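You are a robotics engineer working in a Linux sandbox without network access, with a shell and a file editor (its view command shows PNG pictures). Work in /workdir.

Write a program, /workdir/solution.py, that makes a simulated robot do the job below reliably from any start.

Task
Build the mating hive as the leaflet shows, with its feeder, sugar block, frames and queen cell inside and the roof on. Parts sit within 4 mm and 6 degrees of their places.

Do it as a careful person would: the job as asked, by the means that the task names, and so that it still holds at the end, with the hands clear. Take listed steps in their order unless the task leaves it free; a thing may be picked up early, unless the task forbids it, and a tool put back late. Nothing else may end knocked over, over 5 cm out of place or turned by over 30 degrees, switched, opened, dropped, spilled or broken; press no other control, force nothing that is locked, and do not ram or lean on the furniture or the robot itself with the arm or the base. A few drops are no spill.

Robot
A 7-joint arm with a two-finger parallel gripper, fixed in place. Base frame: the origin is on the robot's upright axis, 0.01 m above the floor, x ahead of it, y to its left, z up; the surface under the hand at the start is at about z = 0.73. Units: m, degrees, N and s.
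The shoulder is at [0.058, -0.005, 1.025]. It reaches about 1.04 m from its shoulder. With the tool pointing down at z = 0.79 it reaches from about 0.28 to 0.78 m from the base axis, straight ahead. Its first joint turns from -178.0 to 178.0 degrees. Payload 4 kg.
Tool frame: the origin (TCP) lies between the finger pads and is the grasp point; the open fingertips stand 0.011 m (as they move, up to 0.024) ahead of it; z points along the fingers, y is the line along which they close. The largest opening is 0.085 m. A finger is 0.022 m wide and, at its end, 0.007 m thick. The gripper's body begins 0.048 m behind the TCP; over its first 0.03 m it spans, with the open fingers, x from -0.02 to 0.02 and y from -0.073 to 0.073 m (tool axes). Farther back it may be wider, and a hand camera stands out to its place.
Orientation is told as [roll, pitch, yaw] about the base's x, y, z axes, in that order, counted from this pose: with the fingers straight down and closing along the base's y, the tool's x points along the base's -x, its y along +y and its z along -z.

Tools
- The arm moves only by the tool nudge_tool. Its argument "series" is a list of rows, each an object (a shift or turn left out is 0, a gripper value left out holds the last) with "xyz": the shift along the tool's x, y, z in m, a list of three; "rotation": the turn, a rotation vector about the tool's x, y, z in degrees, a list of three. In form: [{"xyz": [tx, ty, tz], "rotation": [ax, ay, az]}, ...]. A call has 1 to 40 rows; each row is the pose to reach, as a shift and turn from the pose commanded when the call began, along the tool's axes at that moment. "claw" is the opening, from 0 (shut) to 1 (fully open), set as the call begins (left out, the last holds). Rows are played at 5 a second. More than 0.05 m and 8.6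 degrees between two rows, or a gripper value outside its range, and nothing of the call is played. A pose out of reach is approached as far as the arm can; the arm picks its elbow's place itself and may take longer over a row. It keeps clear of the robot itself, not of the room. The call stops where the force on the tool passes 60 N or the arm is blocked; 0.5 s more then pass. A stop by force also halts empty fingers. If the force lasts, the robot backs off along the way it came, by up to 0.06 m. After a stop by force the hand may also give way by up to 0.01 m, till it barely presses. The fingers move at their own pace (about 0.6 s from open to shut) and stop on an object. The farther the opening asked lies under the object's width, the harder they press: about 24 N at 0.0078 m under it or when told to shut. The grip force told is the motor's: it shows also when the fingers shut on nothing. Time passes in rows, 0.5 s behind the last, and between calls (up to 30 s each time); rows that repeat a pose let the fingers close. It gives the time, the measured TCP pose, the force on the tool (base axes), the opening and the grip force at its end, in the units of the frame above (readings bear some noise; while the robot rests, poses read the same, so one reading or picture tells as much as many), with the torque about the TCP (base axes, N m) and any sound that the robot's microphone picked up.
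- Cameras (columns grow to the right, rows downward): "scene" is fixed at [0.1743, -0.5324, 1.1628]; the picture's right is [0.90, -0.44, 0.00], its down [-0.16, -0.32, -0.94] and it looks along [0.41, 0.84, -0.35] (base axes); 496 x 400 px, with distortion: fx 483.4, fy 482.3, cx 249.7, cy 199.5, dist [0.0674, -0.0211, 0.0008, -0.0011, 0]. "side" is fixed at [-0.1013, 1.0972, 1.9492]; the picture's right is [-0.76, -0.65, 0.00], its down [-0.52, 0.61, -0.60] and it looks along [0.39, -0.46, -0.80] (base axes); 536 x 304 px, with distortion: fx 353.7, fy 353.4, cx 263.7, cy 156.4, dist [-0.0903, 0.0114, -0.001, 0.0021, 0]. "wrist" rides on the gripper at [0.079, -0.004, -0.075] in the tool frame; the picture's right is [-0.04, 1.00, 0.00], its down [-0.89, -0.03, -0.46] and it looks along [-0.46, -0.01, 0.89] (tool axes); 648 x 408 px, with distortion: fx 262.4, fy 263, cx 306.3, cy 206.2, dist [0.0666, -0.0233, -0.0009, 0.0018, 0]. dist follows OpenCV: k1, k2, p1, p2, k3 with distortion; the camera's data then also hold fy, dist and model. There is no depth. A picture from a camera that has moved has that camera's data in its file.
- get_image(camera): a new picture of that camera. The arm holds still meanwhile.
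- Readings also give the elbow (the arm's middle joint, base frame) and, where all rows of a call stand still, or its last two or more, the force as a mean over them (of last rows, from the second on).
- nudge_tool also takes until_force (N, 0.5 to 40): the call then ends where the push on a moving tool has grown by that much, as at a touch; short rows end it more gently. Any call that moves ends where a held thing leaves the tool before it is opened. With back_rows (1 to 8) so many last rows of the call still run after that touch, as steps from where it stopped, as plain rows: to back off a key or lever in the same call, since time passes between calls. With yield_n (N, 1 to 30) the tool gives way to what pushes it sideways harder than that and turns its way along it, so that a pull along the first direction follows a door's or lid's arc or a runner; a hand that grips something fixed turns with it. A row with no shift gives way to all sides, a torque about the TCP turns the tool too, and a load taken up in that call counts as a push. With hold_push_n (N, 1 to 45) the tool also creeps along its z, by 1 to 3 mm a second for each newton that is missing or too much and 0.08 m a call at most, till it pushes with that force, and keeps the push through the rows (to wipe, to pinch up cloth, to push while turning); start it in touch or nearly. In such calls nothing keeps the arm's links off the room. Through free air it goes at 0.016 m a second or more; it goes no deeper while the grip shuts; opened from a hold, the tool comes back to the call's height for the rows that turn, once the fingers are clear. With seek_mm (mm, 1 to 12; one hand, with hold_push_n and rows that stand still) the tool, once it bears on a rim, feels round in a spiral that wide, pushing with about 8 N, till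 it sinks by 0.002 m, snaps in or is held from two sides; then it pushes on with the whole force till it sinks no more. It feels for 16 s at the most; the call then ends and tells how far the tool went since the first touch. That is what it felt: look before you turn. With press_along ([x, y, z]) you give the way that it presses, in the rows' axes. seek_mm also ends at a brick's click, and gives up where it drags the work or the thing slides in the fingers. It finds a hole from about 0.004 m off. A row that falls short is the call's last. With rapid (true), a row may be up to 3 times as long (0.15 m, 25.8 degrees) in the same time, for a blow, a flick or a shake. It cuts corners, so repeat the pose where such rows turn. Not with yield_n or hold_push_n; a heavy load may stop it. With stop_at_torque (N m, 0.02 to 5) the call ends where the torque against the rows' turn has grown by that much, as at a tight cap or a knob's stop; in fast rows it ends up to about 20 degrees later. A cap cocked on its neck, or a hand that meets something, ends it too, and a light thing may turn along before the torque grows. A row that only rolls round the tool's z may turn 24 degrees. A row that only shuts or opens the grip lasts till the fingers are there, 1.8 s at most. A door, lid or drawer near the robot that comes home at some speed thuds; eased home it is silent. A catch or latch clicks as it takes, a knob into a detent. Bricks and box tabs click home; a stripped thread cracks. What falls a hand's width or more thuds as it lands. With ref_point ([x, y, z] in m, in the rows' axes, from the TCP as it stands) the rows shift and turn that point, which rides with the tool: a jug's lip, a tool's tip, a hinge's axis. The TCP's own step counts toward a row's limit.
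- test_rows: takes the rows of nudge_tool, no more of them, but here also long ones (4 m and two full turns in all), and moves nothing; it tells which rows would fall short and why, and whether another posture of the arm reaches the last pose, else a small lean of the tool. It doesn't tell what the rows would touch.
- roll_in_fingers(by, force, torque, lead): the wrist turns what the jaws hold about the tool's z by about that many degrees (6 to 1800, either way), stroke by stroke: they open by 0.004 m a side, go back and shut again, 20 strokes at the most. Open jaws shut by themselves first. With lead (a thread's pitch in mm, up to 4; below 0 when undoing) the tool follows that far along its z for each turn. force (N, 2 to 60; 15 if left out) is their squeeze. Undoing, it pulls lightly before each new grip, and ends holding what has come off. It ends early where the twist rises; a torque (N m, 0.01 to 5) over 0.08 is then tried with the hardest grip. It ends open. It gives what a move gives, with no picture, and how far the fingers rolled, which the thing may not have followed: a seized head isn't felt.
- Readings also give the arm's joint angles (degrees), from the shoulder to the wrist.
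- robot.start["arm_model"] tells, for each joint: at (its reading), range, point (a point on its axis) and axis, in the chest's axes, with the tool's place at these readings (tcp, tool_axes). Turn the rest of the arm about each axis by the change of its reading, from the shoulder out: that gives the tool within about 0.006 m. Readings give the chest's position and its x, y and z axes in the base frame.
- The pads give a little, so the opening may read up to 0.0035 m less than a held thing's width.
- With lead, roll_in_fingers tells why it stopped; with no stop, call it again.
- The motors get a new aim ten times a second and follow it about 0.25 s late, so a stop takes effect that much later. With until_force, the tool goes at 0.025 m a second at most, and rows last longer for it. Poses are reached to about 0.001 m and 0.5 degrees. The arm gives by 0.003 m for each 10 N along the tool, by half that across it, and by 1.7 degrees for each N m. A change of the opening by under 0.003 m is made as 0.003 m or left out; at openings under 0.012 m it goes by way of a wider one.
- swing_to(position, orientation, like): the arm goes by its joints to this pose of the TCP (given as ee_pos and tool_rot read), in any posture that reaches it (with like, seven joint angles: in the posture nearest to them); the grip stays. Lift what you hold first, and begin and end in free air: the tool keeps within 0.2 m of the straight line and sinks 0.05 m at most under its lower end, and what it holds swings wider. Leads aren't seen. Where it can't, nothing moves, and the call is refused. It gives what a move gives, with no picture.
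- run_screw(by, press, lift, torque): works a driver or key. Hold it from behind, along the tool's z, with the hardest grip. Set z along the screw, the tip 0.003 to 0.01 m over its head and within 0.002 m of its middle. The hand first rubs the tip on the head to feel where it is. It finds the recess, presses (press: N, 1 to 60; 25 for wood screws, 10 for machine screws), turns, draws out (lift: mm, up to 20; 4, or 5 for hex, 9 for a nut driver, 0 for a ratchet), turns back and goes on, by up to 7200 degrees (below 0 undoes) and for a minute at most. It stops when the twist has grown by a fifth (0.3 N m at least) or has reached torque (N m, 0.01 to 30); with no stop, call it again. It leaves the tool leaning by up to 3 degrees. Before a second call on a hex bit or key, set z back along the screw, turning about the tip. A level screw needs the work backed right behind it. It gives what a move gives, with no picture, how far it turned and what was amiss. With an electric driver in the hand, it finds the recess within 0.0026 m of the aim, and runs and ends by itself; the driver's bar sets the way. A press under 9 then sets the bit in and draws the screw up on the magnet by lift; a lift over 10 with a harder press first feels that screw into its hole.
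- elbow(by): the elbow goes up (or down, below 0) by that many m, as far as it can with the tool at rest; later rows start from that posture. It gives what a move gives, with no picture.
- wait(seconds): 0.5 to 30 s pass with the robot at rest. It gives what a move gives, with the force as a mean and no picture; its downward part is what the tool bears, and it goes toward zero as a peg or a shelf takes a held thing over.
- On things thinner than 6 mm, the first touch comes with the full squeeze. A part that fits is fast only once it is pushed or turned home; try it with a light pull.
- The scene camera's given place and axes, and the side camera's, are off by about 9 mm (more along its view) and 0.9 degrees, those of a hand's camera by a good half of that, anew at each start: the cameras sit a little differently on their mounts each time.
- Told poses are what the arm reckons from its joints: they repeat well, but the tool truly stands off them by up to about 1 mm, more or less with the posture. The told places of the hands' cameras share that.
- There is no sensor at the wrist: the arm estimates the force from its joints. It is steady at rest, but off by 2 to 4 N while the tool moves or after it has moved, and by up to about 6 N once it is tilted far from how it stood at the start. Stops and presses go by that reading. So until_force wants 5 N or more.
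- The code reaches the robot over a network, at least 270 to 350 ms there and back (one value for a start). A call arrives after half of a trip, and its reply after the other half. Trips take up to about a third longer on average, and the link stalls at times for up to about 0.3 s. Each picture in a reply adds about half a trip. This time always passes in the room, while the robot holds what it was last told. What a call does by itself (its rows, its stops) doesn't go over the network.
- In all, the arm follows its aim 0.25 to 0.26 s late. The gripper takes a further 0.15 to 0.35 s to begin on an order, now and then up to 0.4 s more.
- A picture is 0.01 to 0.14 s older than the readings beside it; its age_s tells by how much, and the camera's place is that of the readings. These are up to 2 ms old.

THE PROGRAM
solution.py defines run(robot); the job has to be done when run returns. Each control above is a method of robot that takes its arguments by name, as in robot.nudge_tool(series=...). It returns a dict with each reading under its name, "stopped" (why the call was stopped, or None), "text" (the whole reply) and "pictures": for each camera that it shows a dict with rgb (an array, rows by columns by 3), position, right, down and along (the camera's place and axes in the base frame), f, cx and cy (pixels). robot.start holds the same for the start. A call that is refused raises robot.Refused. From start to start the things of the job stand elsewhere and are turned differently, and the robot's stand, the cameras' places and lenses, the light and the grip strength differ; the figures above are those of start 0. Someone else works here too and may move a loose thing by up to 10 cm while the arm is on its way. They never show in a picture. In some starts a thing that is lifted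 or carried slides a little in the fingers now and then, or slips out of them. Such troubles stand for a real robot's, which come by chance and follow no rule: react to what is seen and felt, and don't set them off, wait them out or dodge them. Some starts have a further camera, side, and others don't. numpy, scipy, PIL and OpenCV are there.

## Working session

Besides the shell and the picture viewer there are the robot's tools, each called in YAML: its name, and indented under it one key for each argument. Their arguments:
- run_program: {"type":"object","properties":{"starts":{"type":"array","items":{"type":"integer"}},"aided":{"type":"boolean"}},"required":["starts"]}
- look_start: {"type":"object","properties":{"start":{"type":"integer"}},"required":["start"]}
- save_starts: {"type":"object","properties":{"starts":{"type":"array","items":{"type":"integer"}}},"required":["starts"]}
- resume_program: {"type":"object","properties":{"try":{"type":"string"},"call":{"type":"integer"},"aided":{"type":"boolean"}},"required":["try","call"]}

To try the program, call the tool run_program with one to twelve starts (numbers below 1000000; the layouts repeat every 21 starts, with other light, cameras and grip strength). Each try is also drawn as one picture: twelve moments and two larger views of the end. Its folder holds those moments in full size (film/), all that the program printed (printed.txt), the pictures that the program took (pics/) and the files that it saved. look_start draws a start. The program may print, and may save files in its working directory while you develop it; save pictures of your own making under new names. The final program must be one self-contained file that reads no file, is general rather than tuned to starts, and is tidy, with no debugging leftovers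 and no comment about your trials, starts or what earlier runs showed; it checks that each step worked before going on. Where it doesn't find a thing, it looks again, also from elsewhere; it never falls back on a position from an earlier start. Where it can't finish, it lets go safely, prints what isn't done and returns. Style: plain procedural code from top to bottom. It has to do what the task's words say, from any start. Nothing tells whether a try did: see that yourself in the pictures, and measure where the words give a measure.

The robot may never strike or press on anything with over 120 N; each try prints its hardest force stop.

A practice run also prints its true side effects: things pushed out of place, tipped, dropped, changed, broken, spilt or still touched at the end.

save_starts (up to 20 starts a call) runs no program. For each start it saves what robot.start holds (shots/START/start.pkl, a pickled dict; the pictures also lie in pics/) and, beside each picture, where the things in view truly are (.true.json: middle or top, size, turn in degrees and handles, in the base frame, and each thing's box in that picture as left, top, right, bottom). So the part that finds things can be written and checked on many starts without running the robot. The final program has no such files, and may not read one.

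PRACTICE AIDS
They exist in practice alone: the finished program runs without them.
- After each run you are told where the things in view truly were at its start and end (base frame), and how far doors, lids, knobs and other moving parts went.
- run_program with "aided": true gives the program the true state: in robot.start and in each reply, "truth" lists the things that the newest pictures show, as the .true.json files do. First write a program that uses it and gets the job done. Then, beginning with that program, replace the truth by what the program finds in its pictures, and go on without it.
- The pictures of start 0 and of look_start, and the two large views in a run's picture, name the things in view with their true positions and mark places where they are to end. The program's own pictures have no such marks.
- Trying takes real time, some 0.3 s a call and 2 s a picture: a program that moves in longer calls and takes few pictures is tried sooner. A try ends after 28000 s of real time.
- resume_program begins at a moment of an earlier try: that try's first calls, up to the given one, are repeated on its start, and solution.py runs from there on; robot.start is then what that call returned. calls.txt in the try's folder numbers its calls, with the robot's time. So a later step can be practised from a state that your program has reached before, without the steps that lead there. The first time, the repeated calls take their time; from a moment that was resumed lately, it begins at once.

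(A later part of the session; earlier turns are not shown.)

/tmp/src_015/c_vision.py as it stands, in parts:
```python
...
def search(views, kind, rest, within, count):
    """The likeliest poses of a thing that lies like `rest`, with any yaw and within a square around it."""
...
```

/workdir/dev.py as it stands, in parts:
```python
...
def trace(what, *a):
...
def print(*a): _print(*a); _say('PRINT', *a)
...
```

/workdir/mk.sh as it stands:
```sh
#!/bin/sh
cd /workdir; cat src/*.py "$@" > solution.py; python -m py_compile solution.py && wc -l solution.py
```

run_program:
  starts: [67,68,69,70,71,72,73,74]
  aided: true

```text
start 67: the program ran to its end; ended at 1554 s after 567 calls; force stops 0; side effects: nuc bung on the floor; nuc roof was dropped, not set down; nuc feeder was dropped, not set down; nuc candy was dropped, not set down; picture: runs/016_start67/film.png
truly, at the start (base frame, m): hive floor middle [0.623, 0.014, 0.807], turned -82.0 degrees; notched hive wall middle [0.536, 0.375, 0.804], turned 151.0 degrees; notched hive wall middle [0.539, 0.429, 0.804], turned 144.0 degrees; entrance wall middle [0.458, 0.32, 0.804], turned 147.0 degrees; end wall middle [0.392, 0.364, 0.804], turned 147.0 degrees; comb frame middle [0.425, 0.342, 0.798], turned 147.0 degrees; comb frame middle [0.492, 0.298, 0.798], turned 147.0 degrees; comb frame middle [0.559, 0.254, 0.798], turned 147.0 degrees; queen excluder middle [0.525, 0.276, 0.798], turned 147.0 degrees; hive feeder middle [0.512, -0.075, 0.775], turned 4.0 degrees; sugar block middle [0.727, 0.078, 0.782], turned -161.0 degrees; inner cover middle [0.518, -0.255, 0.757], turned 109.0 degrees; queen cell middle [0.449, -0.011, 0.767], turned -16.0 degrees; feed hole bung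 middle [0.438, 0.068, 0.784], turned 13.0 degrees; hive roof middle [0.763, -0.28, 0.779], turned 119.0 degrees; plug block middle [0.42, 0.068, 0.763], turned -2.0 degrees
truly, at the end (base frame, m): hive floor middle [0.624, -0.035, 0.807], turned -98.0 degrees; notched hive wall middle [0.732, 0.185, 0.759], turned -76.0 degrees; notched hive wall middle [0.681, -0.059, 0.812], turned -98.0 degrees; entrance wall middle [0.455, 0.322, 0.804], turned 147.0 degrees; end wall middle [0.392, 0.364, 0.804], turned 147.0 degrees; comb frame middle [0.425, 0.342, 0.798], turned 147.0 degrees; comb frame middle [0.492, 0.298, 0.798], turned 147.0 degrees; comb frame middle [0.559, 0.254, 0.798], turned 147.0 degrees; queen excluder middle [0.522, 0.279, 0.798], turned 147.0 degrees; hive feeder middle [0.613, -0.125, 0.791], turned -99.0 degrees; sugar block middle [0.615, -0.125, 0.802], turned -98.0 degrees; inner cover middle [0.622, -0.05, 0.873], turned -99.0 degrees; queen cell middle [0.631, 0.007, 0.861], turned 130.0 degrees; feed hole bung middle [-0.399, -1.765, 0.023], turned -60.0 degrees; hive roof middle [0.622, -0.051, 0.887], turned -99.0 degrees; plug block middle [0.42, 0.069, 0.763], turned -2.0 degrees
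LAB FAILED found no way to build in the side wall
LAB FAILED found no way to build in the bung
real 3665 cpu 2010 pictures 177 sim 1553

start 68: the program ran to its end; ended at 1138 s after 454 calls; force stops 0; side effects: nuc roof was dropped, not set down; nuc feeder was dropped, not set down; nuc side2 was dropped, not set down; nuc candy was dropped, not set down; picture: runs/016_start68/film.png
truly, at the start (base frame, m): hive floor middle [0.763, -0.026, 0.794], turned 90.0 degrees; notched hive wall middle [0.758, 0.356, 0.791], turned 110.0 degrees; notched hive wall middle [0.801, 0.372, 0.791], turned 110.0 degrees; entrance wall middle [0.621, 0.411, 0.791], turned 110.0 degrees; end wall middle [0.648, 0.336, 0.791], turned 110.0 degrees; comb frame middle [0.634, 0.374, 0.785], turned 110.0 degrees; comb frame middle [0.662, 0.299, 0.785], turned 110.0 degrees; comb frame middle [0.69, 0.224, 0.785], turned 110.0 degrees; queen excluder middle [0.676, 0.261, 0.785], turned 110.0 degrees; hive feeder middle [0.621, -0.137, 0.762], turned -173.0 degrees; sugar block middle [0.918, 0.173, 0.769], turned -121.0 degrees; inner cover middle [0.684, -0.333, 0.744], turned -95.0 degrees; queen cell middle [0.644, 0.134, 0.754], turned -137.0 degrees; feed hole bung middle [0.611, 0.07, 0.771], turned -71.0 degrees; hive roof middle [0.902, -0.371, 0.765], turned -98.0 degrees; plug block middle [0.593, 0.068, 0.75], turned 8.0 degrees
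truly, at the end (base frame, m): hive floor middle [0.762, -0.026, 0.794], turned 90.0 degrees; notched hive wall middle [0.822, -0.009, 0.799], turned 90.0 degrees; notched hive wall middle [0.703, -0.009, 0.799], turned 90.0 degrees; entrance wall middle [0.621, 0.411, 0.791], turned 110.0 degrees; end wall middle [0.648, 0.336, 0.791], turned 110.0 degrees; comb frame middle [0.635, 0.374, 0.785], turned 110.0 degrees; comb frame middle [0.662, 0.299, 0.785], turned 110.0 degrees; comb frame middle [0.69, 0.224, 0.785], turned 110.0 degrees; queen excluder middle [0.676, 0.261, 0.785], turned 110.0 degrees; hive feeder middle [0.763, 0.065, 0.778], turned 90.0 degrees; sugar block middle [0.965, 0.053, 0.769], turned -126.0 degrees; inner cover middle [0.762, -0.01, 0.86], turned 90.0 degrees; queen cell middle [0.761, -0.068, 0.848], turned -41.0 degrees; feed hole bung middle [0.763, 0.062, 0.86], turned 93.0 degrees; hive roof middle [0.761, -0.01, 0.874], turned -90.0 degrees; plug block middle [0.593, 0.068, 0.75], turned 8.0 degrees
LAB FAILED found no way to build in the sugar block
real 1294 cpu 220 pictures 130 sim 1137

start 69: the program ran to its end; ended at 1089 s after 425 calls; force stops 0; side effects: nuc cover was dropped, not set down; nuc candy was dropped, not set down; nuc feeder was dropped, not set down; nuc roof was dropped, not set down; nuc side2 was dropped, not set down; picture: runs/016_start69/film.png
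truly, at the start (base frame, m): hive floor middle [0.409, 0.405, 0.804], turned -25.0 degrees; notched hive wall middle [0.198, 0.643, 0.801], turned 145.0 degrees; notched hive wall middle [0.223, 0.68, 0.801], turned 145.0 degrees; entrance wall middle [0.053, 0.609, 0.801], turned -35.0 degrees; end wall middle [0.119, 0.564, 0.801], turned -35.0 degrees; comb frame middle [0.086, 0.586, 0.795], turned 145.0 degrees; comb frame middle [0.152, 0.541, 0.795], turned 145.0 degrees; comb frame middle [0.218, 0.495, 0.795], turned 145.0 degrees; queen excluder middle [0.185, 0.518, 0.795], turned 145.0 degrees; hive feeder middle [0.46, 0.522, 0.772], turned 66.0 degrees; sugar block middle [0.234, 0.307, 0.779], turned 127.0 degrees; inner cover middle [0.597, 0.108, 0.754], turned -32.0 degrees; queen cell middle [0.636, 0.488, 0.764], turned -89.0 degrees; feed hole bung middle [0.382, 0.204, 0.781], turned -139.0 degrees; hive roof middle [0.822, 0.279, 0.775], turned 70.0 degrees; hive parts stand middle [0.164, 0.593, 0.758], turned -35.0 degrees
truly, at the end (base frame, m): hive floor middle [0.381, 0.393, 0.804], turned -34.0 degrees; notched hive wall middle [0.429, 0.433, 0.809], turned -34.0 degrees; notched hive wall middle [0.324, 0.637, 0.768], turned 125.0 degrees; entrance wall middle [0.053, 0.609, 0.801], turned -35.0 degrees; end wall middle [0.119, 0.564, 0.801], turned -35.0 degrees; comb frame middle [0.086, 0.586, 0.795], turned 145.0 degrees; comb frame middle [0.152, 0.541, 0.795], turned 145.0 degrees; comb frame middle [0.218, 0.495, 0.795], turned 145.0 degrees; queen excluder middle [0.185, 0.518, 0.795], turned 145.0 degrees; hive feeder middle [0.458, 0.341, 0.788], turned 146.0 degrees; sugar block middle [0.458, 0.34, 0.799], turned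 -34.0 degrees; inner cover middle [0.395, 0.383, 0.87], turned -34.0 degrees; queen cell middle [0.348, 0.415, 0.858], turned -131.0 degrees; feed hole bung middle [0.415, 0.244, 0.753], turned 34.0 degrees; hive roof middle [0.395, 0.383, 0.883], turned -34.0 degrees; plug block middle [0.37, 0.217, 0.76], turned -47.0 degrees
LAB FAILED found no way to build in the side wall
LAB FAILED found no way to build in the bung
real 1353 cpu 265 pictures 129 sim 1089

start 70: the program ran to its end; ended at 1040 s after 446 calls; force stops 0; side effects: nuc roof was dropped, not set down; nuc candy was dropped, not set down; nuc cover was dropped, not set down; nuc side1 was dropped, not set down; picture: runs/016_start70/film.png
truly, at the start (base frame, m): hive floor middle [0.709, -0.097, 0.793], turned -105.0 degrees; notched hive wall middle [0.803, 0.211, 0.79], turned 79.0 degrees; notched hive wall middle [0.847, 0.202, 0.79], turned 79.0 degrees; entrance wall middle [0.699, 0.252, 0.79], turned 79.0 degrees; end wall middle [0.707, 0.332, 0.79], turned 79.0 degrees; comb frame middle [0.706, 0.291, 0.784], turned 79.0 degrees; comb frame middle [0.691, 0.212, 0.784], turned 79.0 degrees; comb frame middle [0.676, 0.134, 0.784], turned 79.0 degrees; queen excluder middle [0.683, 0.173, 0.784], turned -100.0 degrees; hive feeder middle [0.512, 0.187, 0.761], turned 145.0 degrees; sugar block middle [0.441, -0.003, 0.768], turned -120.0 degrees; inner cover middle [0.45, -0.351, 0.743], turned -89.0 degrees; queen cell middle [0.339, -0.321, 0.753], turned 92.0 degrees; feed hole bung middle [0.433, -0.174, 0.77], turned 62.0 degrees; hive roof middle [0.631, -0.44, 0.765], turned 72.0 degrees
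truly, at the end (base frame, m): hive floor middle [0.709, -0.097, 0.793], turned -105.0 degrees; notched hive wall middle [0.647, -0.096, 0.798], turned -105.0 degrees; notched hive wall middle [0.763, -0.129, 0.798], turned -105.0 degrees; entrance wall middle [0.699, 0.252, 0.79], turned 79.0 degrees; end wall middle [0.707, 0.332, 0.79], turned 79.0 degrees; comb frame middle [0.706, 0.291, 0.784], turned 79.0 degrees; comb frame middle [0.691, 0.212, 0.784], turned 79.0 degrees; comb frame middle [0.676, 0.134, 0.784], turned 79.0 degrees; queen excluder middle [0.683, 0.173, 0.784], turned -100.0 degrees; hive feeder middle [0.686, -0.185, 0.777], turned 75.0 degrees; sugar block middle [0.686, -0.186, 0.788], turned 75.0 degrees; inner cover middle [0.705, -0.112, 0.859], turned -105.0 degrees; queen cell middle [0.72, -0.057, 0.847], turned 52.0 degrees; feed hole bung middle [0.482, -0.305, 0.742], turned 6.0 degrees; hive roof middle [0.705, -0.113, 0.873], turned -105.0 degrees; leaflet middle [0.92, -0.196, 0.865], turned -107.0 degrees
LAB FAILED found no way to build in the bung
real 1368 cpu 241 pictures 132 sim 1040

start 71: the program ran to its end; ended at 3403 s after 998 calls; force stops 0; side effects: nuc feeder is still touched; nuc feeder was dropped, not set down; nuc cover was dropped, not set down; nuc roof was dropped, not set down; nuc side2 was dropped, not set down; picture: runs/016_start71/film.png
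truly, at the start (base frame, m): hive floor middle [0.561, 0.195, 0.801], turned -163.0 degrees; notched hive wall middle [0.643, 0.463, 0.798], turned 96.0 degrees; notched hive wall middle [0.688, 0.467, 0.798], turned 96.0 degrees; entrance wall middle [0.524, 0.55, 0.798], turned 97.0 degrees; end wall middle [0.532, 0.471, 0.798], turned -84.0 degrees; comb frame middle [0.528, 0.511, 0.791], turned 96.0 degrees; comb frame middle [0.536, 0.431, 0.791], turned -84.0 degrees; comb frame middle [0.545, 0.352, 0.791], turned 96.0 degrees; queen excluder middle [0.54, 0.391, 0.791], turned 96.0 degrees; hive feeder middle [0.397, 0.075, 0.769], turned -3.0 degrees; sugar block middle [0.432, 0.314, 0.776], turned -166.0 degrees; inner cover middle [0.482, -0.286, 0.751], turned -87.0 degrees; queen cell middle [0.421, -0.15, 0.761], turned -37.0 degrees; feed hole bung middle [0.442, -0.044, 0.778], turned -93.0 degrees; hive roof middle [0.671, -0.14, 0.772], turned -69.0 degrees
truly, at the end (base frame, m): hive floor middle [0.604, 0.175, 0.801], turned 163.0 degrees; notched hive wall middle [0.606, 0.237, 0.806], turned 163.0 degrees; notched hive wall middle [0.572, 0.123, 0.806], turned 163.0 degrees; entrance wall middle [0.524, 0.55, 0.798], turned 97.0 degrees; end wall middle [0.532, 0.471, 0.798], turned -84.0 degrees; comb frame middle [0.528, 0.511, 0.791], turned 96.0 degrees; comb frame middle [0.536, 0.431, 0.791], turned -84.0 degrees; comb frame middle [0.545, 0.351, 0.791], turned 96.0 degrees; queen excluder middle [0.54, 0.391, 0.791], turned 96.0 degrees; hive feeder middle [0.095, 0.057, 0.169], turned -160.0 degrees; sugar block middle [0.432, 0.314, 0.776], turned -166.0 degrees; inner cover middle [0.589, 0.181, 0.867], turned 163.0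 degrees; queen cell middle [0.643, 0.164, 0.855], turned -24.0 degrees; feed hole bung middle [0.572, 0.058, 0.757], turned -66.0 degrees; hive roof middle [0.589, 0.181, 0.88], turned 163.0 degrees; plug block middle [0.456, -0.055, 0.757], turned 156.0 degrees
LAB FAILED found no way to build in the feeder
LAB FAILED found no way to build in the bung
real 5517 cpu 1835 pictures 375 sim 3402

start 72: the program ran to its end; ended at 1207 s after 484 calls; force stops 1, the hardest at 60 N; side effects: none; picture: runs/016_start72/film.png
truly, at the start (base frame, m): hive floor middle [0.678, 0.019, 0.808], turned -78.0 degrees; notched hive wall middle [0.644, 0.315, 0.805], turned 100.0 degrees; notched hive wall middle [0.688, 0.323, 0.805], turned 100.0 degrees; entrance wall middle [0.532, 0.316, 0.805], turned 100.0 degrees; end wall middle [0.518, 0.395, 0.805], turned -79.0 degrees; comb frame middle [0.525, 0.356, 0.798], turned -81.0 degrees; comb frame middle [0.539, 0.277, 0.798], turned 100.0 degrees; comb frame middle [0.552, 0.198, 0.798], turned 100.0 degrees; queen excluder middle [0.546, 0.237, 0.798], turned 100.0 degrees; hive feeder middle [0.824, -0.113, 0.776], turned -25.0 degrees; sugar block middle [0.482, 0.09, 0.783], turned -22.0 degrees; inner cover middle [0.583, -0.353, 0.758], turned -49.0 degrees; queen cell middle [0.546, -0.125, 0.768], turned -175.0 degrees; feed hole bung middle [0.505, -0.079, 0.785], turned -168.0 degrees; hive roof middle [0.827, -0.272, 0.779], turned -179.0 degrees; plug block middle [0.507, -0.061, 0.764], turned -97.0 degrees
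truly, at the end (base frame, m): hive floor middle [0.685, 0.016, 0.808], turned -69.0 degrees; notched hive wall middle [0.748, 0.022, 0.813], turned -69.0 degrees; notched hive wall middle [0.678, 0.175, 0.765], turned 29.0 degrees; entrance wall middle [0.532, 0.316, 0.805], turned 100.0 degrees; end wall middle [0.518, 0.395, 0.805], turned -79.0 degrees; comb frame middle [0.525, 0.356, 0.798], turned -81.0 degrees; comb frame middle [0.539, 0.277, 0.798], turned 100.0 degrees; comb frame middle [0.552, 0.198, 0.798], turned 100.0 degrees; queen excluder middle [0.546, 0.237, 0.798], turned 100.0 degrees; hive feeder middle [0.836, -0.018, 0.77], turned 44.0 degrees; sugar block middle [0.482, 0.09, 0.783], turned -22.0 degrees; inner cover middle [0.692, 0.0, 0.874], turned -69.0 degrees; queen cell middle [0.672, 0.054, 0.862], turned 120.0 degrees; feed hole bung middle [0.717, -0.067, 0.873], turned 139.0 degrees; hive roof middle [0.691, 0.001, 0.887], turned -69.0 degrees; plug block middle [0.498, -0.047, 0.764], turned -99.0 degrees
LAB FAILED found no way to build in the feeder
LAB FAILED found no way to build in the side wall
real 1565 cpu 312 pictures 153 sim 1206

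start 73: the program ran to its end; ended at 2200 s after 627 calls; force stops 0; side effects: nuc side2 was dropped, not set down; nuc cover was dropped, not set down; nuc roof was dropped, not set down; nuc feeder was dropped, not set down; picture: runs/016_start73/film.png
truly, at the start (base frame, m): hive floor middle [0.686, -0.102, 0.797], turned -101.0 degrees; notched hive wall middle [0.713, 0.239, 0.794], turned 78.0 degrees; notched hive wall middle [0.78, 0.217, 0.794], turned 80.0 degrees; entrance wall middle [0.645, 0.343, 0.794], turned -100.0 degrees; end wall middle [0.631, 0.265, 0.794], turned -100.0 degrees; comb frame middle [0.638, 0.304, 0.788], turned 80.0 degrees; comb frame middle [0.623, 0.225, 0.788], turned 80.0 degrees; comb frame middle [0.609, 0.147, 0.788], turned 80.0 degrees; queen excluder middle [0.616, 0.186, 0.788], turned 79.0 degrees; hive feeder middle [0.49, 0.09, 0.765], turned -14.0 degrees; sugar block middle [0.557, -0.005, 0.772], turned -1.0 degrees; inner cover middle [0.559, -0.39, 0.747], turned 76.0 degrees; queen cell middle [0.82, -0.098, 0.757], turned -29.0 degrees; feed hole bung middle [0.529, -0.195, 0.774], turned -80.0 degrees; hive roof middle [0.816, -0.463, 0.769], turned -134.0 degrees; plug block middle [0.537, -0.179, 0.753], turned -117.0 degrees
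truly, at the end (base frame, m): hive floor middle [0.686, -0.103, 0.797], turned -101.0 degrees; notched hive wall middle [0.742, -0.13, 0.802], turned -100.0 degrees; notched hive wall middle [0.678, 0.061, 0.751], turned -10.0 degrees; entrance wall middle [0.645, 0.343, 0.794], turned -100.0 degrees; end wall middle [0.631, 0.265, 0.794], turned -100.0 degrees; comb frame middle [0.638, 0.304, 0.788], turned 80.0 degrees; comb frame middle [0.624, 0.225, 0.788], turned 80.0 degrees; comb frame middle [0.609, 0.147, 0.788], turned 80.0 degrees; queen excluder middle [0.616, 0.186, 0.788], turned 79.0 degrees; hive feeder middle [0.219, -0.067, 0.075], turned 5.0 degrees; sugar block middle [0.557, -0.005, 0.772], turned -1.0 degrees; inner cover middle [0.682, -0.119, 0.863], turned -101.0 degrees; queen cell middle [0.842, -0.099, 0.745], turned -39.0 degrees; feed hole bung middle [0.669, -0.189, 0.862], turned 82.0 degrees; hive roof middle [0.681, -0.119, 0.877], turned -101.0 degrees; plug block middle [0.537, -0.179, 0.753], turned -117.0 degrees
LAB FAILED found no way to build in the feeder
LAB FAILED found no way to build in the side wall
LAB FAILED found no way to build in the queen cell
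real 5073 cpu 2413 pictures 228 sim 2199

start 74: the simulator could not run this start; take another
```

```bash
cd /workdir && ./mk.sh dev.py; cat > lb.py <<'E'
import sys,re
for d in sys.argv[1:]:
    out=[]; s=None
    for l in open(d+'/trace.txt'):
        w=l.split()
        if len(w)<3: continue
        if 'LAB DROP' in l or 'left the tool' in l and 'PRINT' in l:
            if not s: s=[d[-2:],w[0],w[3]]
            s.append('DROP')
        elif s is None: continue
        elif 'SOUGHT' in l:
            m=re.search(r'SOUGHT (\S+).* (\d\.\d\d)/.* tilt (\d+).*true (.*) pic (\d+)',l); tr=[(sum(float(x)**2 for x in a.split(','))**.5,b) for a,b in re.findall(r'array\(\[(.*?)\]\), (\d+)',m[4])]
            s.append('S(%s %s t%s%s p%s)'%(m[1][:3],m[2],m[3],'/%s e%.0f'%min(tr)[::-1] if tr else '',m[5]))
        elif w[2]=='PLAN': s.append('<none>' if 'None' in l else '<%s w%s t%s%s>'%(*re.search(r'cost (\S+)\.\d width (\d+)\.\d tilt (\d+)',l).groups(),' P'*('PARK' in l)+' SL'*('SLIDE' in l)))
        elif 'PLACED' in l or 'FAILED' in l:
            r=[]
            for x in s:
                if not r or x!=r[-1]: r.append(x)
            print('ok ' if 'PLACED' in l else 'BAD',' '.join(r)[:330]); s=None
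        elif w[2]=='PRINT': s.append('"'+' '.join(l.split(': ',1)[1].replace('the ','').split(';')[0].split()[:4])+'"')
E
python lb.py runs/016_start6? runs/016_start7[0-3]
```

```text
1838 solution.py
ok  67 51 feeder: DROP S(fee 0.94 t90/90 e1 p20) <49 w58 t90 P> <18 w47 t25 P> <0 w47 t0>
ok  67 141 sugar DROP S(sug 0.95 t0/0 e1 p47) <8 w37 t25>
BAD 67 220 side DROP S(sid 0.66 t90/80 e9 p71) <none> S(sid 0.67 t99/80 e1 p74) <none>
ok  67 248 cover: DROP S(cov 0.95 t11/10 e8 p80) <0 w50 t0>
BAD 67 313 bung: DROP S(bun 0.74 t7/92 e2190 p99) <0 w50 t0 SL> S(sid 0.88 t80/80 e1 p105) "something had been moved" <0 w50 t0 SL> <14 w33 t40> S(bun 0.52 t90/92 e2224 p114) "something had been moved" <none> S(bun 0.75 t92/92 e2086 p117) <0 w50 t0 SL> S(bun 0.49 t176/92 e2106 p121) "something had been moved" <none> S(bun 0.53 t175/
ok  67 432 queen DROP S(que 0.73 t0/0 e0 p138) <1 w21 t0>
ok  67 483 roof: DROP S(roo 0.53 t0/6 e26 p154) <2 w79 t10> S(roo 0.46 t2/6 e27 p159) "fingers met something at" S(roo 0.51 t5/6 e24 p163) <3 w79 t20> "fingers met something at" S(roo 0.58 t0/0 e6 p168) <2 w79 t15>
ok  68 38 feeder: DROP S(fee 0.92 t90/90 e1 p16) <46 w58 t90 P> <16 w2 t25>
BAD 68 112 sugar DROP S(sug 0.97 t0/180 e0 p37) <none> S(sug 0.97 t0/180 e0 p40) <none>
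ok  68 173 side DROP S(sid 0.91 t5/4 e1 p55) <7 w50 t20>
ok  68 247 cover: DROP S(cov 0.90 t0/0 e0 p76) <0 w50 t10>
ok  68 303 bung: DROP S(bun 0.79 t91/92 e2 p91) <6 w33 t25>
ok  68 361 queen DROP S(que 0.78 t0/0 e0 p106) <2 w21 t10>
ok  68 413 roof: DROP S(roo 0.96 t0/0 e1 p121) <6 w79 t40>
ok  69 38 feeder: DROP S(fee 0.95 t90/90 e2 p16) <0 w27 t0 SL> <21 w2 t25>
ok  69 102 sugar DROP S(sug 0.97 t90/90 e2 p33) <46 w72 t90 P> <11 w72 t55>
BAD 69 203 side DROP S(sid 0.89 t115/115 e1 p68) <none> S(sid 0.95 t115/115 e1 p71) <none>
ok  69 243 cover: DROP S(cov 0.92 t0/0 e1 p77) <0 w50 t0>
BAD 69 296 bung: DROP S(bun 0.49 t180/180 e0 p92) <none> S(bun 0.57 t180/180 e1 p95) <none>
ok  69 323 queen DROP S(que 0.65 t3/0 e1 p101) <3 w21 t20>
ok  69 375 roof: DROP S(roo 0.96 t0/0 e1 p116) <0 w20 t0> S(bun 0.60 t175/180 e1 p120) "something had been moved" <0 w20 t0>
ok  70 38 feeder: DROP S(fee 0.95 t0/0 e1 p16) <0 w47 t0>
ok  70 88 sugar DROP S(sug 0.99 t90/90 e1 p31) <11 w72 t55>
ok  70 223 side DROP S(sid 0.90 t9/9 e1 p69) <0 w9 t0>
ok  70 277 cover: DROP S(cov 0.93 t0/0 e1 p84) <0 w50 t0>
BAD 70 330 bung: DROP S(bun 0.82 t180/180 e1 p99) <none> S(bun 0.66 t180/180 e1 p102) <none>
ok  70 356 queen DROP S(que 0.61 t76/77 e5 p108) <9 w21 t55>
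ok  70 404 roof: DROP S(roo 0.96 t0/0 e2 p123) <1 w20 t10>
BAD 71 40 feeder: DROP S(fee 0.85 t76/180 e888 p21) <21 w47 t45 P> S(fee 0.73 t76/180 e888 p31) "way to feeder isn't" <21 w47 t45 P> S(fee 0.75 t76/180 e888 p42) "way to feeder isn't" <21 w47 t45 P> S(fee 0.76 t76/180 e888 p53) "way to feeder isn't" <21 w47 t45 P> S(fee 0.78 t76/180 e888 p64) "way to feeder isn't" <21 w47 t45 P> S(f
ok  71 475 side DROP S(sid 0.70 t0/6 e3 p201) <7 w50 t25>
ok  71 578 cover: DROP S(cov 0.96 t0/0 e1 p233) <0 w50 t0> S(fee 0.66 t76/180 e888 p242)
BAD 71 666 bung: DROP S(bun 0.75 t95/92 e2 p264) <0 w50 t0 SL> <13 w33 t60> "something had been moved" <0 w50 t0 SL> S(fee 0.71 t76/180 e888 p276) <0 w50 t0 SL> S(fee 0.73 t76/180 e888 p286) <0 w50 t0 SL> S(fee 0.73 t76/180 e888 p296) <0 w50 t0 SL> S(fee 0.71 t76/180 e888 p306) <0 w50 t0 SL> S(fee 0.73 t76/180 e888 p316) <13 w33 t50
ok  71 873 queen DROP S(que 0.74 t0/0 e1 p335) <1 w21 t0> S(fee 0.88 t76/180 e888 p344)
ok  71 940 roof: DROP S(roo 0.91 t3/4 e2 p358) <0 w20 t0> S(fee 0.90 t76/180 e887 p367)
BAD 72 41 feeder: DROP S(fee 0.98 t90/90 e1 p16) <none> S(fee 0.95 t90/90 e1 p24) <none>
BAD 72 112 side DROP S(sid 0.89 t85/85 e2 p39) <none> S(sid 0.90 t85/85 e1 p42) <none>
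ok  72 178 cover: DROP S(cov 0.88 t10/10 e7 p62) <0 w16 t0>
ok  72 240 bung: DROP S(bun 0.82 t0/0 e1 p81) <2 w33 t0> S(plu 0.95 t0/0 e1 p85) "something had been moved" <2 w33 t0>
ok  72 306 queen DROP S(que 0.70 t74/77 e2 p100) <9 w21 t40>
ok  72 391 roof: DROP S(roo 0.95 t0/0 e2 p127) <0 w20 t5> S(fee 0.98 t90/90 e1 p131) "something had been moved" <0 w20 t5> S(roo 0.70 t2/0 e1 p143) <1 w79 t5>
BAD 73 36 feeder: DROP "feeder isn't to be" S(fee 0.54 t95/0 e758 p117) <92 w58 t90 P> "feeder isn't to be"
BAD 73 397 side DROP S(sid 0.86 t77/77 e1 p165) <none> S(sid 0.90 t78/77 e1 p168) <none>
ok  73 425 cover: DROP S(cov 0.95 t4/4 e3 p174) <0 w16 t0>
ok  73 482 bung: DROP S(bun 0.71 t0/0 e1 p189) <0 w50 t0 SL> S(sid 0.84 t77/77 e2 p193) <6 w33 t10>
BAD 73 558 queen DROP S(que 0.66 t79/77 e4 p210) <none> S(que 0.55 t89/77 e217 p213) <none>
ok  73 587 roof: DROP S(roo 0.98 t0/0 e1 p219) <4 w79 t30>
```

```bash
cd /workdir && ls && wc -l src/* && cat mk.sh && cat dev.py && cat ed.py
```

```text
__pycache__
aid.py
c1.py
cal.pkl
d1.py
dev.py
e1.py
ed.py
ex1.py
ex2.py
ex3.py
ex4.py
ex_lib.py
fake.py
fit0.py
fit1.py
fit2.py
g1.py
g2.py
g3.py
kin.py
lab.py
lay.py
lb.py
leaf.pkl
lg.py
lib0.py
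mk.sh
ng.sh
p1.py
p2.py
p3.py
pics
rect.py
runs
shots
sm.sh
solution.py
src
st.py
start0
t.py
t1.py
t2.py
tl.py
v
vt.py
   79 src/a_geom.py
  144 src/b_models.py
  360 src/c_vision.py
  227 src/d_motion.py
  264 src/e_plan.py
  170 src/f_look.py
  203 src/g_find.py
  313 src/h_job.py
 1760 total
#!/bin/sh
cd /workdir; cat src/*.py "$@" > solution.py; python -m py_compile solution.py && wc -l solution.py


import pickle as _pickle, time as _time, traceback as _tb
np.set_printoptions(precision=1, suppress=True, linewidth=190, floatmode='fixed')
_run = run
_K6 = np.array([1e3, 1e3, 1e3, 57.3, 57.3, 57.3])
_TR = []
def _r(r): return '%.2f/%d/%.2f' % (r['support'], r['expected'], r['paint'])
def _say(*a):
    _TR.append('%4d %6.1f ' % (NOW['L'].calls, NOW['L'].t) + ' '.join(str(x) for x in a)); open('trace.txt', 'a').write(_TR[-1] + '\n')
def _own(T, g): return np.r_[g[:3] @ T[:3, :3], g[3:] @ T[:3, :3]] * _K6
def trace(what, *a):
    if what == 'grip':
        h = NOW['held']; tool = tool_of(NOW['view']); T = a[0][0]['pose']
        _say('  grip', '%d' % a[0][0]['expected'], *['%.2f' % r['sharp'] for r in a[0]], 'SLID %d %s' % (a[1], _own(tool, gap(T, a[0][a[1]]['pose']))) if a[1] else '', 'pic', NOW['L'].pics)
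    elif what in ('confirm', 'track', 'guide', 'neighbour', 'gripped', 'examine'): _say(' ', what, a[0]['kind'], *[x for r in a[1:] for x in (_r(r), _own(a[0]['pose'], gap(a[0]['pose'], r['pose'])))], 'pic', NOW['L'].pics)
    elif what == 'guesses': _say(' guesses', a[0]['kind'], *['%.2f%s' % (merit(r), 'L' * ('leaning' in r)) for r in sorted(a[1], key=merit)[::-1][:5]])
    elif what == 'floor': _say(' floor', _r(a[0]))
    elif what == 'known':
        TT = _truth(NOW['L'].truths); _say('KNOWN', len(THINGS), missing(), *['%s %s' % (t['kind'], e) for t in THINGS if (e := _err(t, TT)) is not None and (size(e[:3]) > 4 or abs(e[3]) > 2)])
    elif what == 'sought':
        t = dict(kind=a[0]['kind'], pose=a[1]['pose']); c = extent(t['kind'], t['pose']); c = (c.max(0) + c.min(0)) / 2
        _say('SOUGHT', t['kind'], _r(a[1]), gap(a[0]['pose'], t['pose']) * _K6, 'tilt %.0f' % np.degrees(np.arccos(np.clip(t['pose'][2, 2], -1, 1))), 'L' * ('leaning' in a[1]), 'true', [((np.array(q['t']['centre']) - c) * 1e3, q['t']['tilt']) for q in _truth(NOW['L'].truths[-3:]) if q['kind'] == t['kind']], 'pic', NOW['L'].pics)
    elif what == 'closed': _say(' closed', '%.1f of %.1f' % (NOW['width'] * 1e3, a[1]['width'] * 1e3), 'F', NOW['force'])
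    elif what == 'aim': _say(' aim', _own(a[0]['pose'], a[1]), 'arm', _own(a[0]['pose'], gap(NOW['aim'], NOW['tool'])), 'F', NOW['force'])
    elif what == 'lowered': _say(' lowered, left %.1f' % (a[2] * 1e3), 'free' if a[3] else 'STOP', _own(a[0]['pose'], gap(pose_of(a[1]), a[0]['pose'])), 'arm', _own(a[0]['pose'], gap(NOW['aim'], NOW['tool'])), 'F', NOW['force'])
    elif what == 'plan':
        p = a[1]; _say('PLAN', a[0], p and 'cost %.1f width %.1f tilt %.0f %s' % (p['cost'], p['grasp']['width'] * 1e3, np.degrees(np.arccos(-p['grasp']['tool'][2, 2])), 'PARK' if p.get('parking') else 'SLIDE' if 'way' in p else ''), 'q', np.array(NOW['joints']))
    elif what == 'placed':
        F = [t for t in _truth([NOW['L'].truth]) if t['kind'] == 'floor']
        for t in _truth([NOW['L'].truth]):
            if t['kind'] == a[0]['kind'] and size(t['pose'][:2, 3] - a[0]['pose'][:2, 3]) < 0.015: _say('PLACED', t['kind'], _own(a[0]['pose'], gap(a[0]['pose'], t['pose']))[:3], 'tilt', t['t']['tilt'], 'z', F and (t['pose'][2, 3] - F[0]['pose'][2, 3]).round(4))
    elif what == 'calibrated': _say('CAL', *['%d' % (100 * merit(r)) for r in a[0]], 'discord %.1f' % a[1], gap(np.eye(4), NOW['eye fix']) * _K6, 'z %.4f' % a[2][2, 3])
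    else: _say(what, *a)
_print = print
def print(*a): _print(*a); _say('PRINT', *a)
_KIND={'hive floor':'floor','notched hive wall':'side wall','entrance wall':'entrance wall','end wall':'end wall','comb frame':'frame','queen excluder':'excluder','hive feeder':'feeder','sugar block':'sugar block','inner cover':'cover','queen cell':'queen cell','feed hole bung':'bung','hive roof':'roof','plug block':'plug block','hive parts stand':'stand','leaflet':'leaflet'}
def _truth(lists):
    out = []
    for l in lists:
        new = []
        for t in l or []:
            if t['name'] in _KIND:
                k = _KIND[t['name']]; P = upright(np.r_[t['centre'][:2], t['foot_top_z'][0]], t['yaw'] * DEG)
                if k == 'floor': P = P @ pose([0.016, 0, 0])
                if k == 'leaflet': P = P @ pose([0, -0.0225, 0.1328], spin([60.1 * DEG, 0, 0]))
                new.append(dict(kind=k, pose=P, t=t))
        out = [o for o in out if not any(n['kind'] == o['kind'] and (n['kind'] not in ('frame', 'side wall') or size(n['pose'][:3, 3] - o['pose'][:3, 3]) < 0.015) for n in new)] + new
    return out
def _err(t, TT):
    c = [q for q in TT if q['kind'] == t['kind']]
    if not c: return None
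    q = min(c, key=lambda q: size(q['pose'][:3, 3] - t['pose'][:3, 3])); g = gap(q['pose'], t['pose']) * _K6
    s = 360 / symmetries(t['kind'], np.eye(4)); a = 0 if t['kind'] in ROUND else (np.degrees(yaw_of(t['pose'] @ inv(q['pose']))) + s / 2) % s - s / 2
    return np.r_[g[:3], a]
class _Log:
    def __init__(s, robot):
        s._r = robot; s.Refused = robot.Refused; s.start = robot.start; s.log = [('start', {}, s._slim(robot.start), None)]; s.calls = 0; s.pics = 0; s.t = 0; s.truths = [robot.start.get('truth')]; s.truth = None
    def _slim(s, r):
        r = dict(r); r['pictures'] = {k: {a: b for a, b in p.items() if a != 'rgb'} for k, p in r.get('pictures', {}).items()}; return r
    def __getattr__(s, name):
        def call(**kw):
            NOW['L'] = s
            r = getattr(s._r, name)(**kw); s.calls += 1; s.t = r.get('t', s.t); x = dict(tool=NOW.get('tool'), width=NOW.get('width'), tag=NOW.get('tag'))
            if name == 'get_image':
                s.pics += 1; s.truth = r.get('truth'); s.truths.append(s.truth)
                x.update(things=[dict(t, held=t is NOW['held']) for t in THINGS], fix=NOW['eye fix'], table=NOW['table'])
            s.log.append((name, kw, s._slim(r), x))
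            odd = [l for l in r['text'].split('\n') if name != 'elbow' and any(w in l for w in ('sound', 'heard', 'thud', 'click', 'out of reach'))]
            if odd or (r.get('stopped') and 'row\'s line' not in r['stopped']): _say('!!', name, r.get('stopped'), odd)
            return r
        return call
def run(robot):
    L = _Log(robot); t0 = _time.time()
    try: _run(L)
    except Exception: _print(_tb.format_exc()[-700:]); _say(_tb.format_exc())
    finally:
        _pickle.dump(L.log, open('log.pkl', 'wb')); _print('real', round(_time.time() - t0), 'cpu', round(_time.process_time()), 'pictures', L.pics, 'sim', round(L.t))
import re,glob
def _f(f): return glob.glob('/workdir/src/%s_*.py'%f)[0] if len(f)==1 else f
def sub(f,a,b,n=1):
    f=_f(f); s=open(f).read(); assert s.count(a)>=1,(f,a); open(f,'w').write(s.replace(a,b) if n==0 else s.replace(a,b,n))
def fn(f,name,new):
    f=_f(f); s=open(f).read(); m=re.search(r'^(@\S+\n)?def %s\(.*?(?=\n\n\n|\n*\Z)'%name,s,re.S|re.M); assert m,name
    open(f,'w').write((s[:m.start()]+new.strip('\n')+s[m.end():]).replace('\n'*6,'\n'*3))
```

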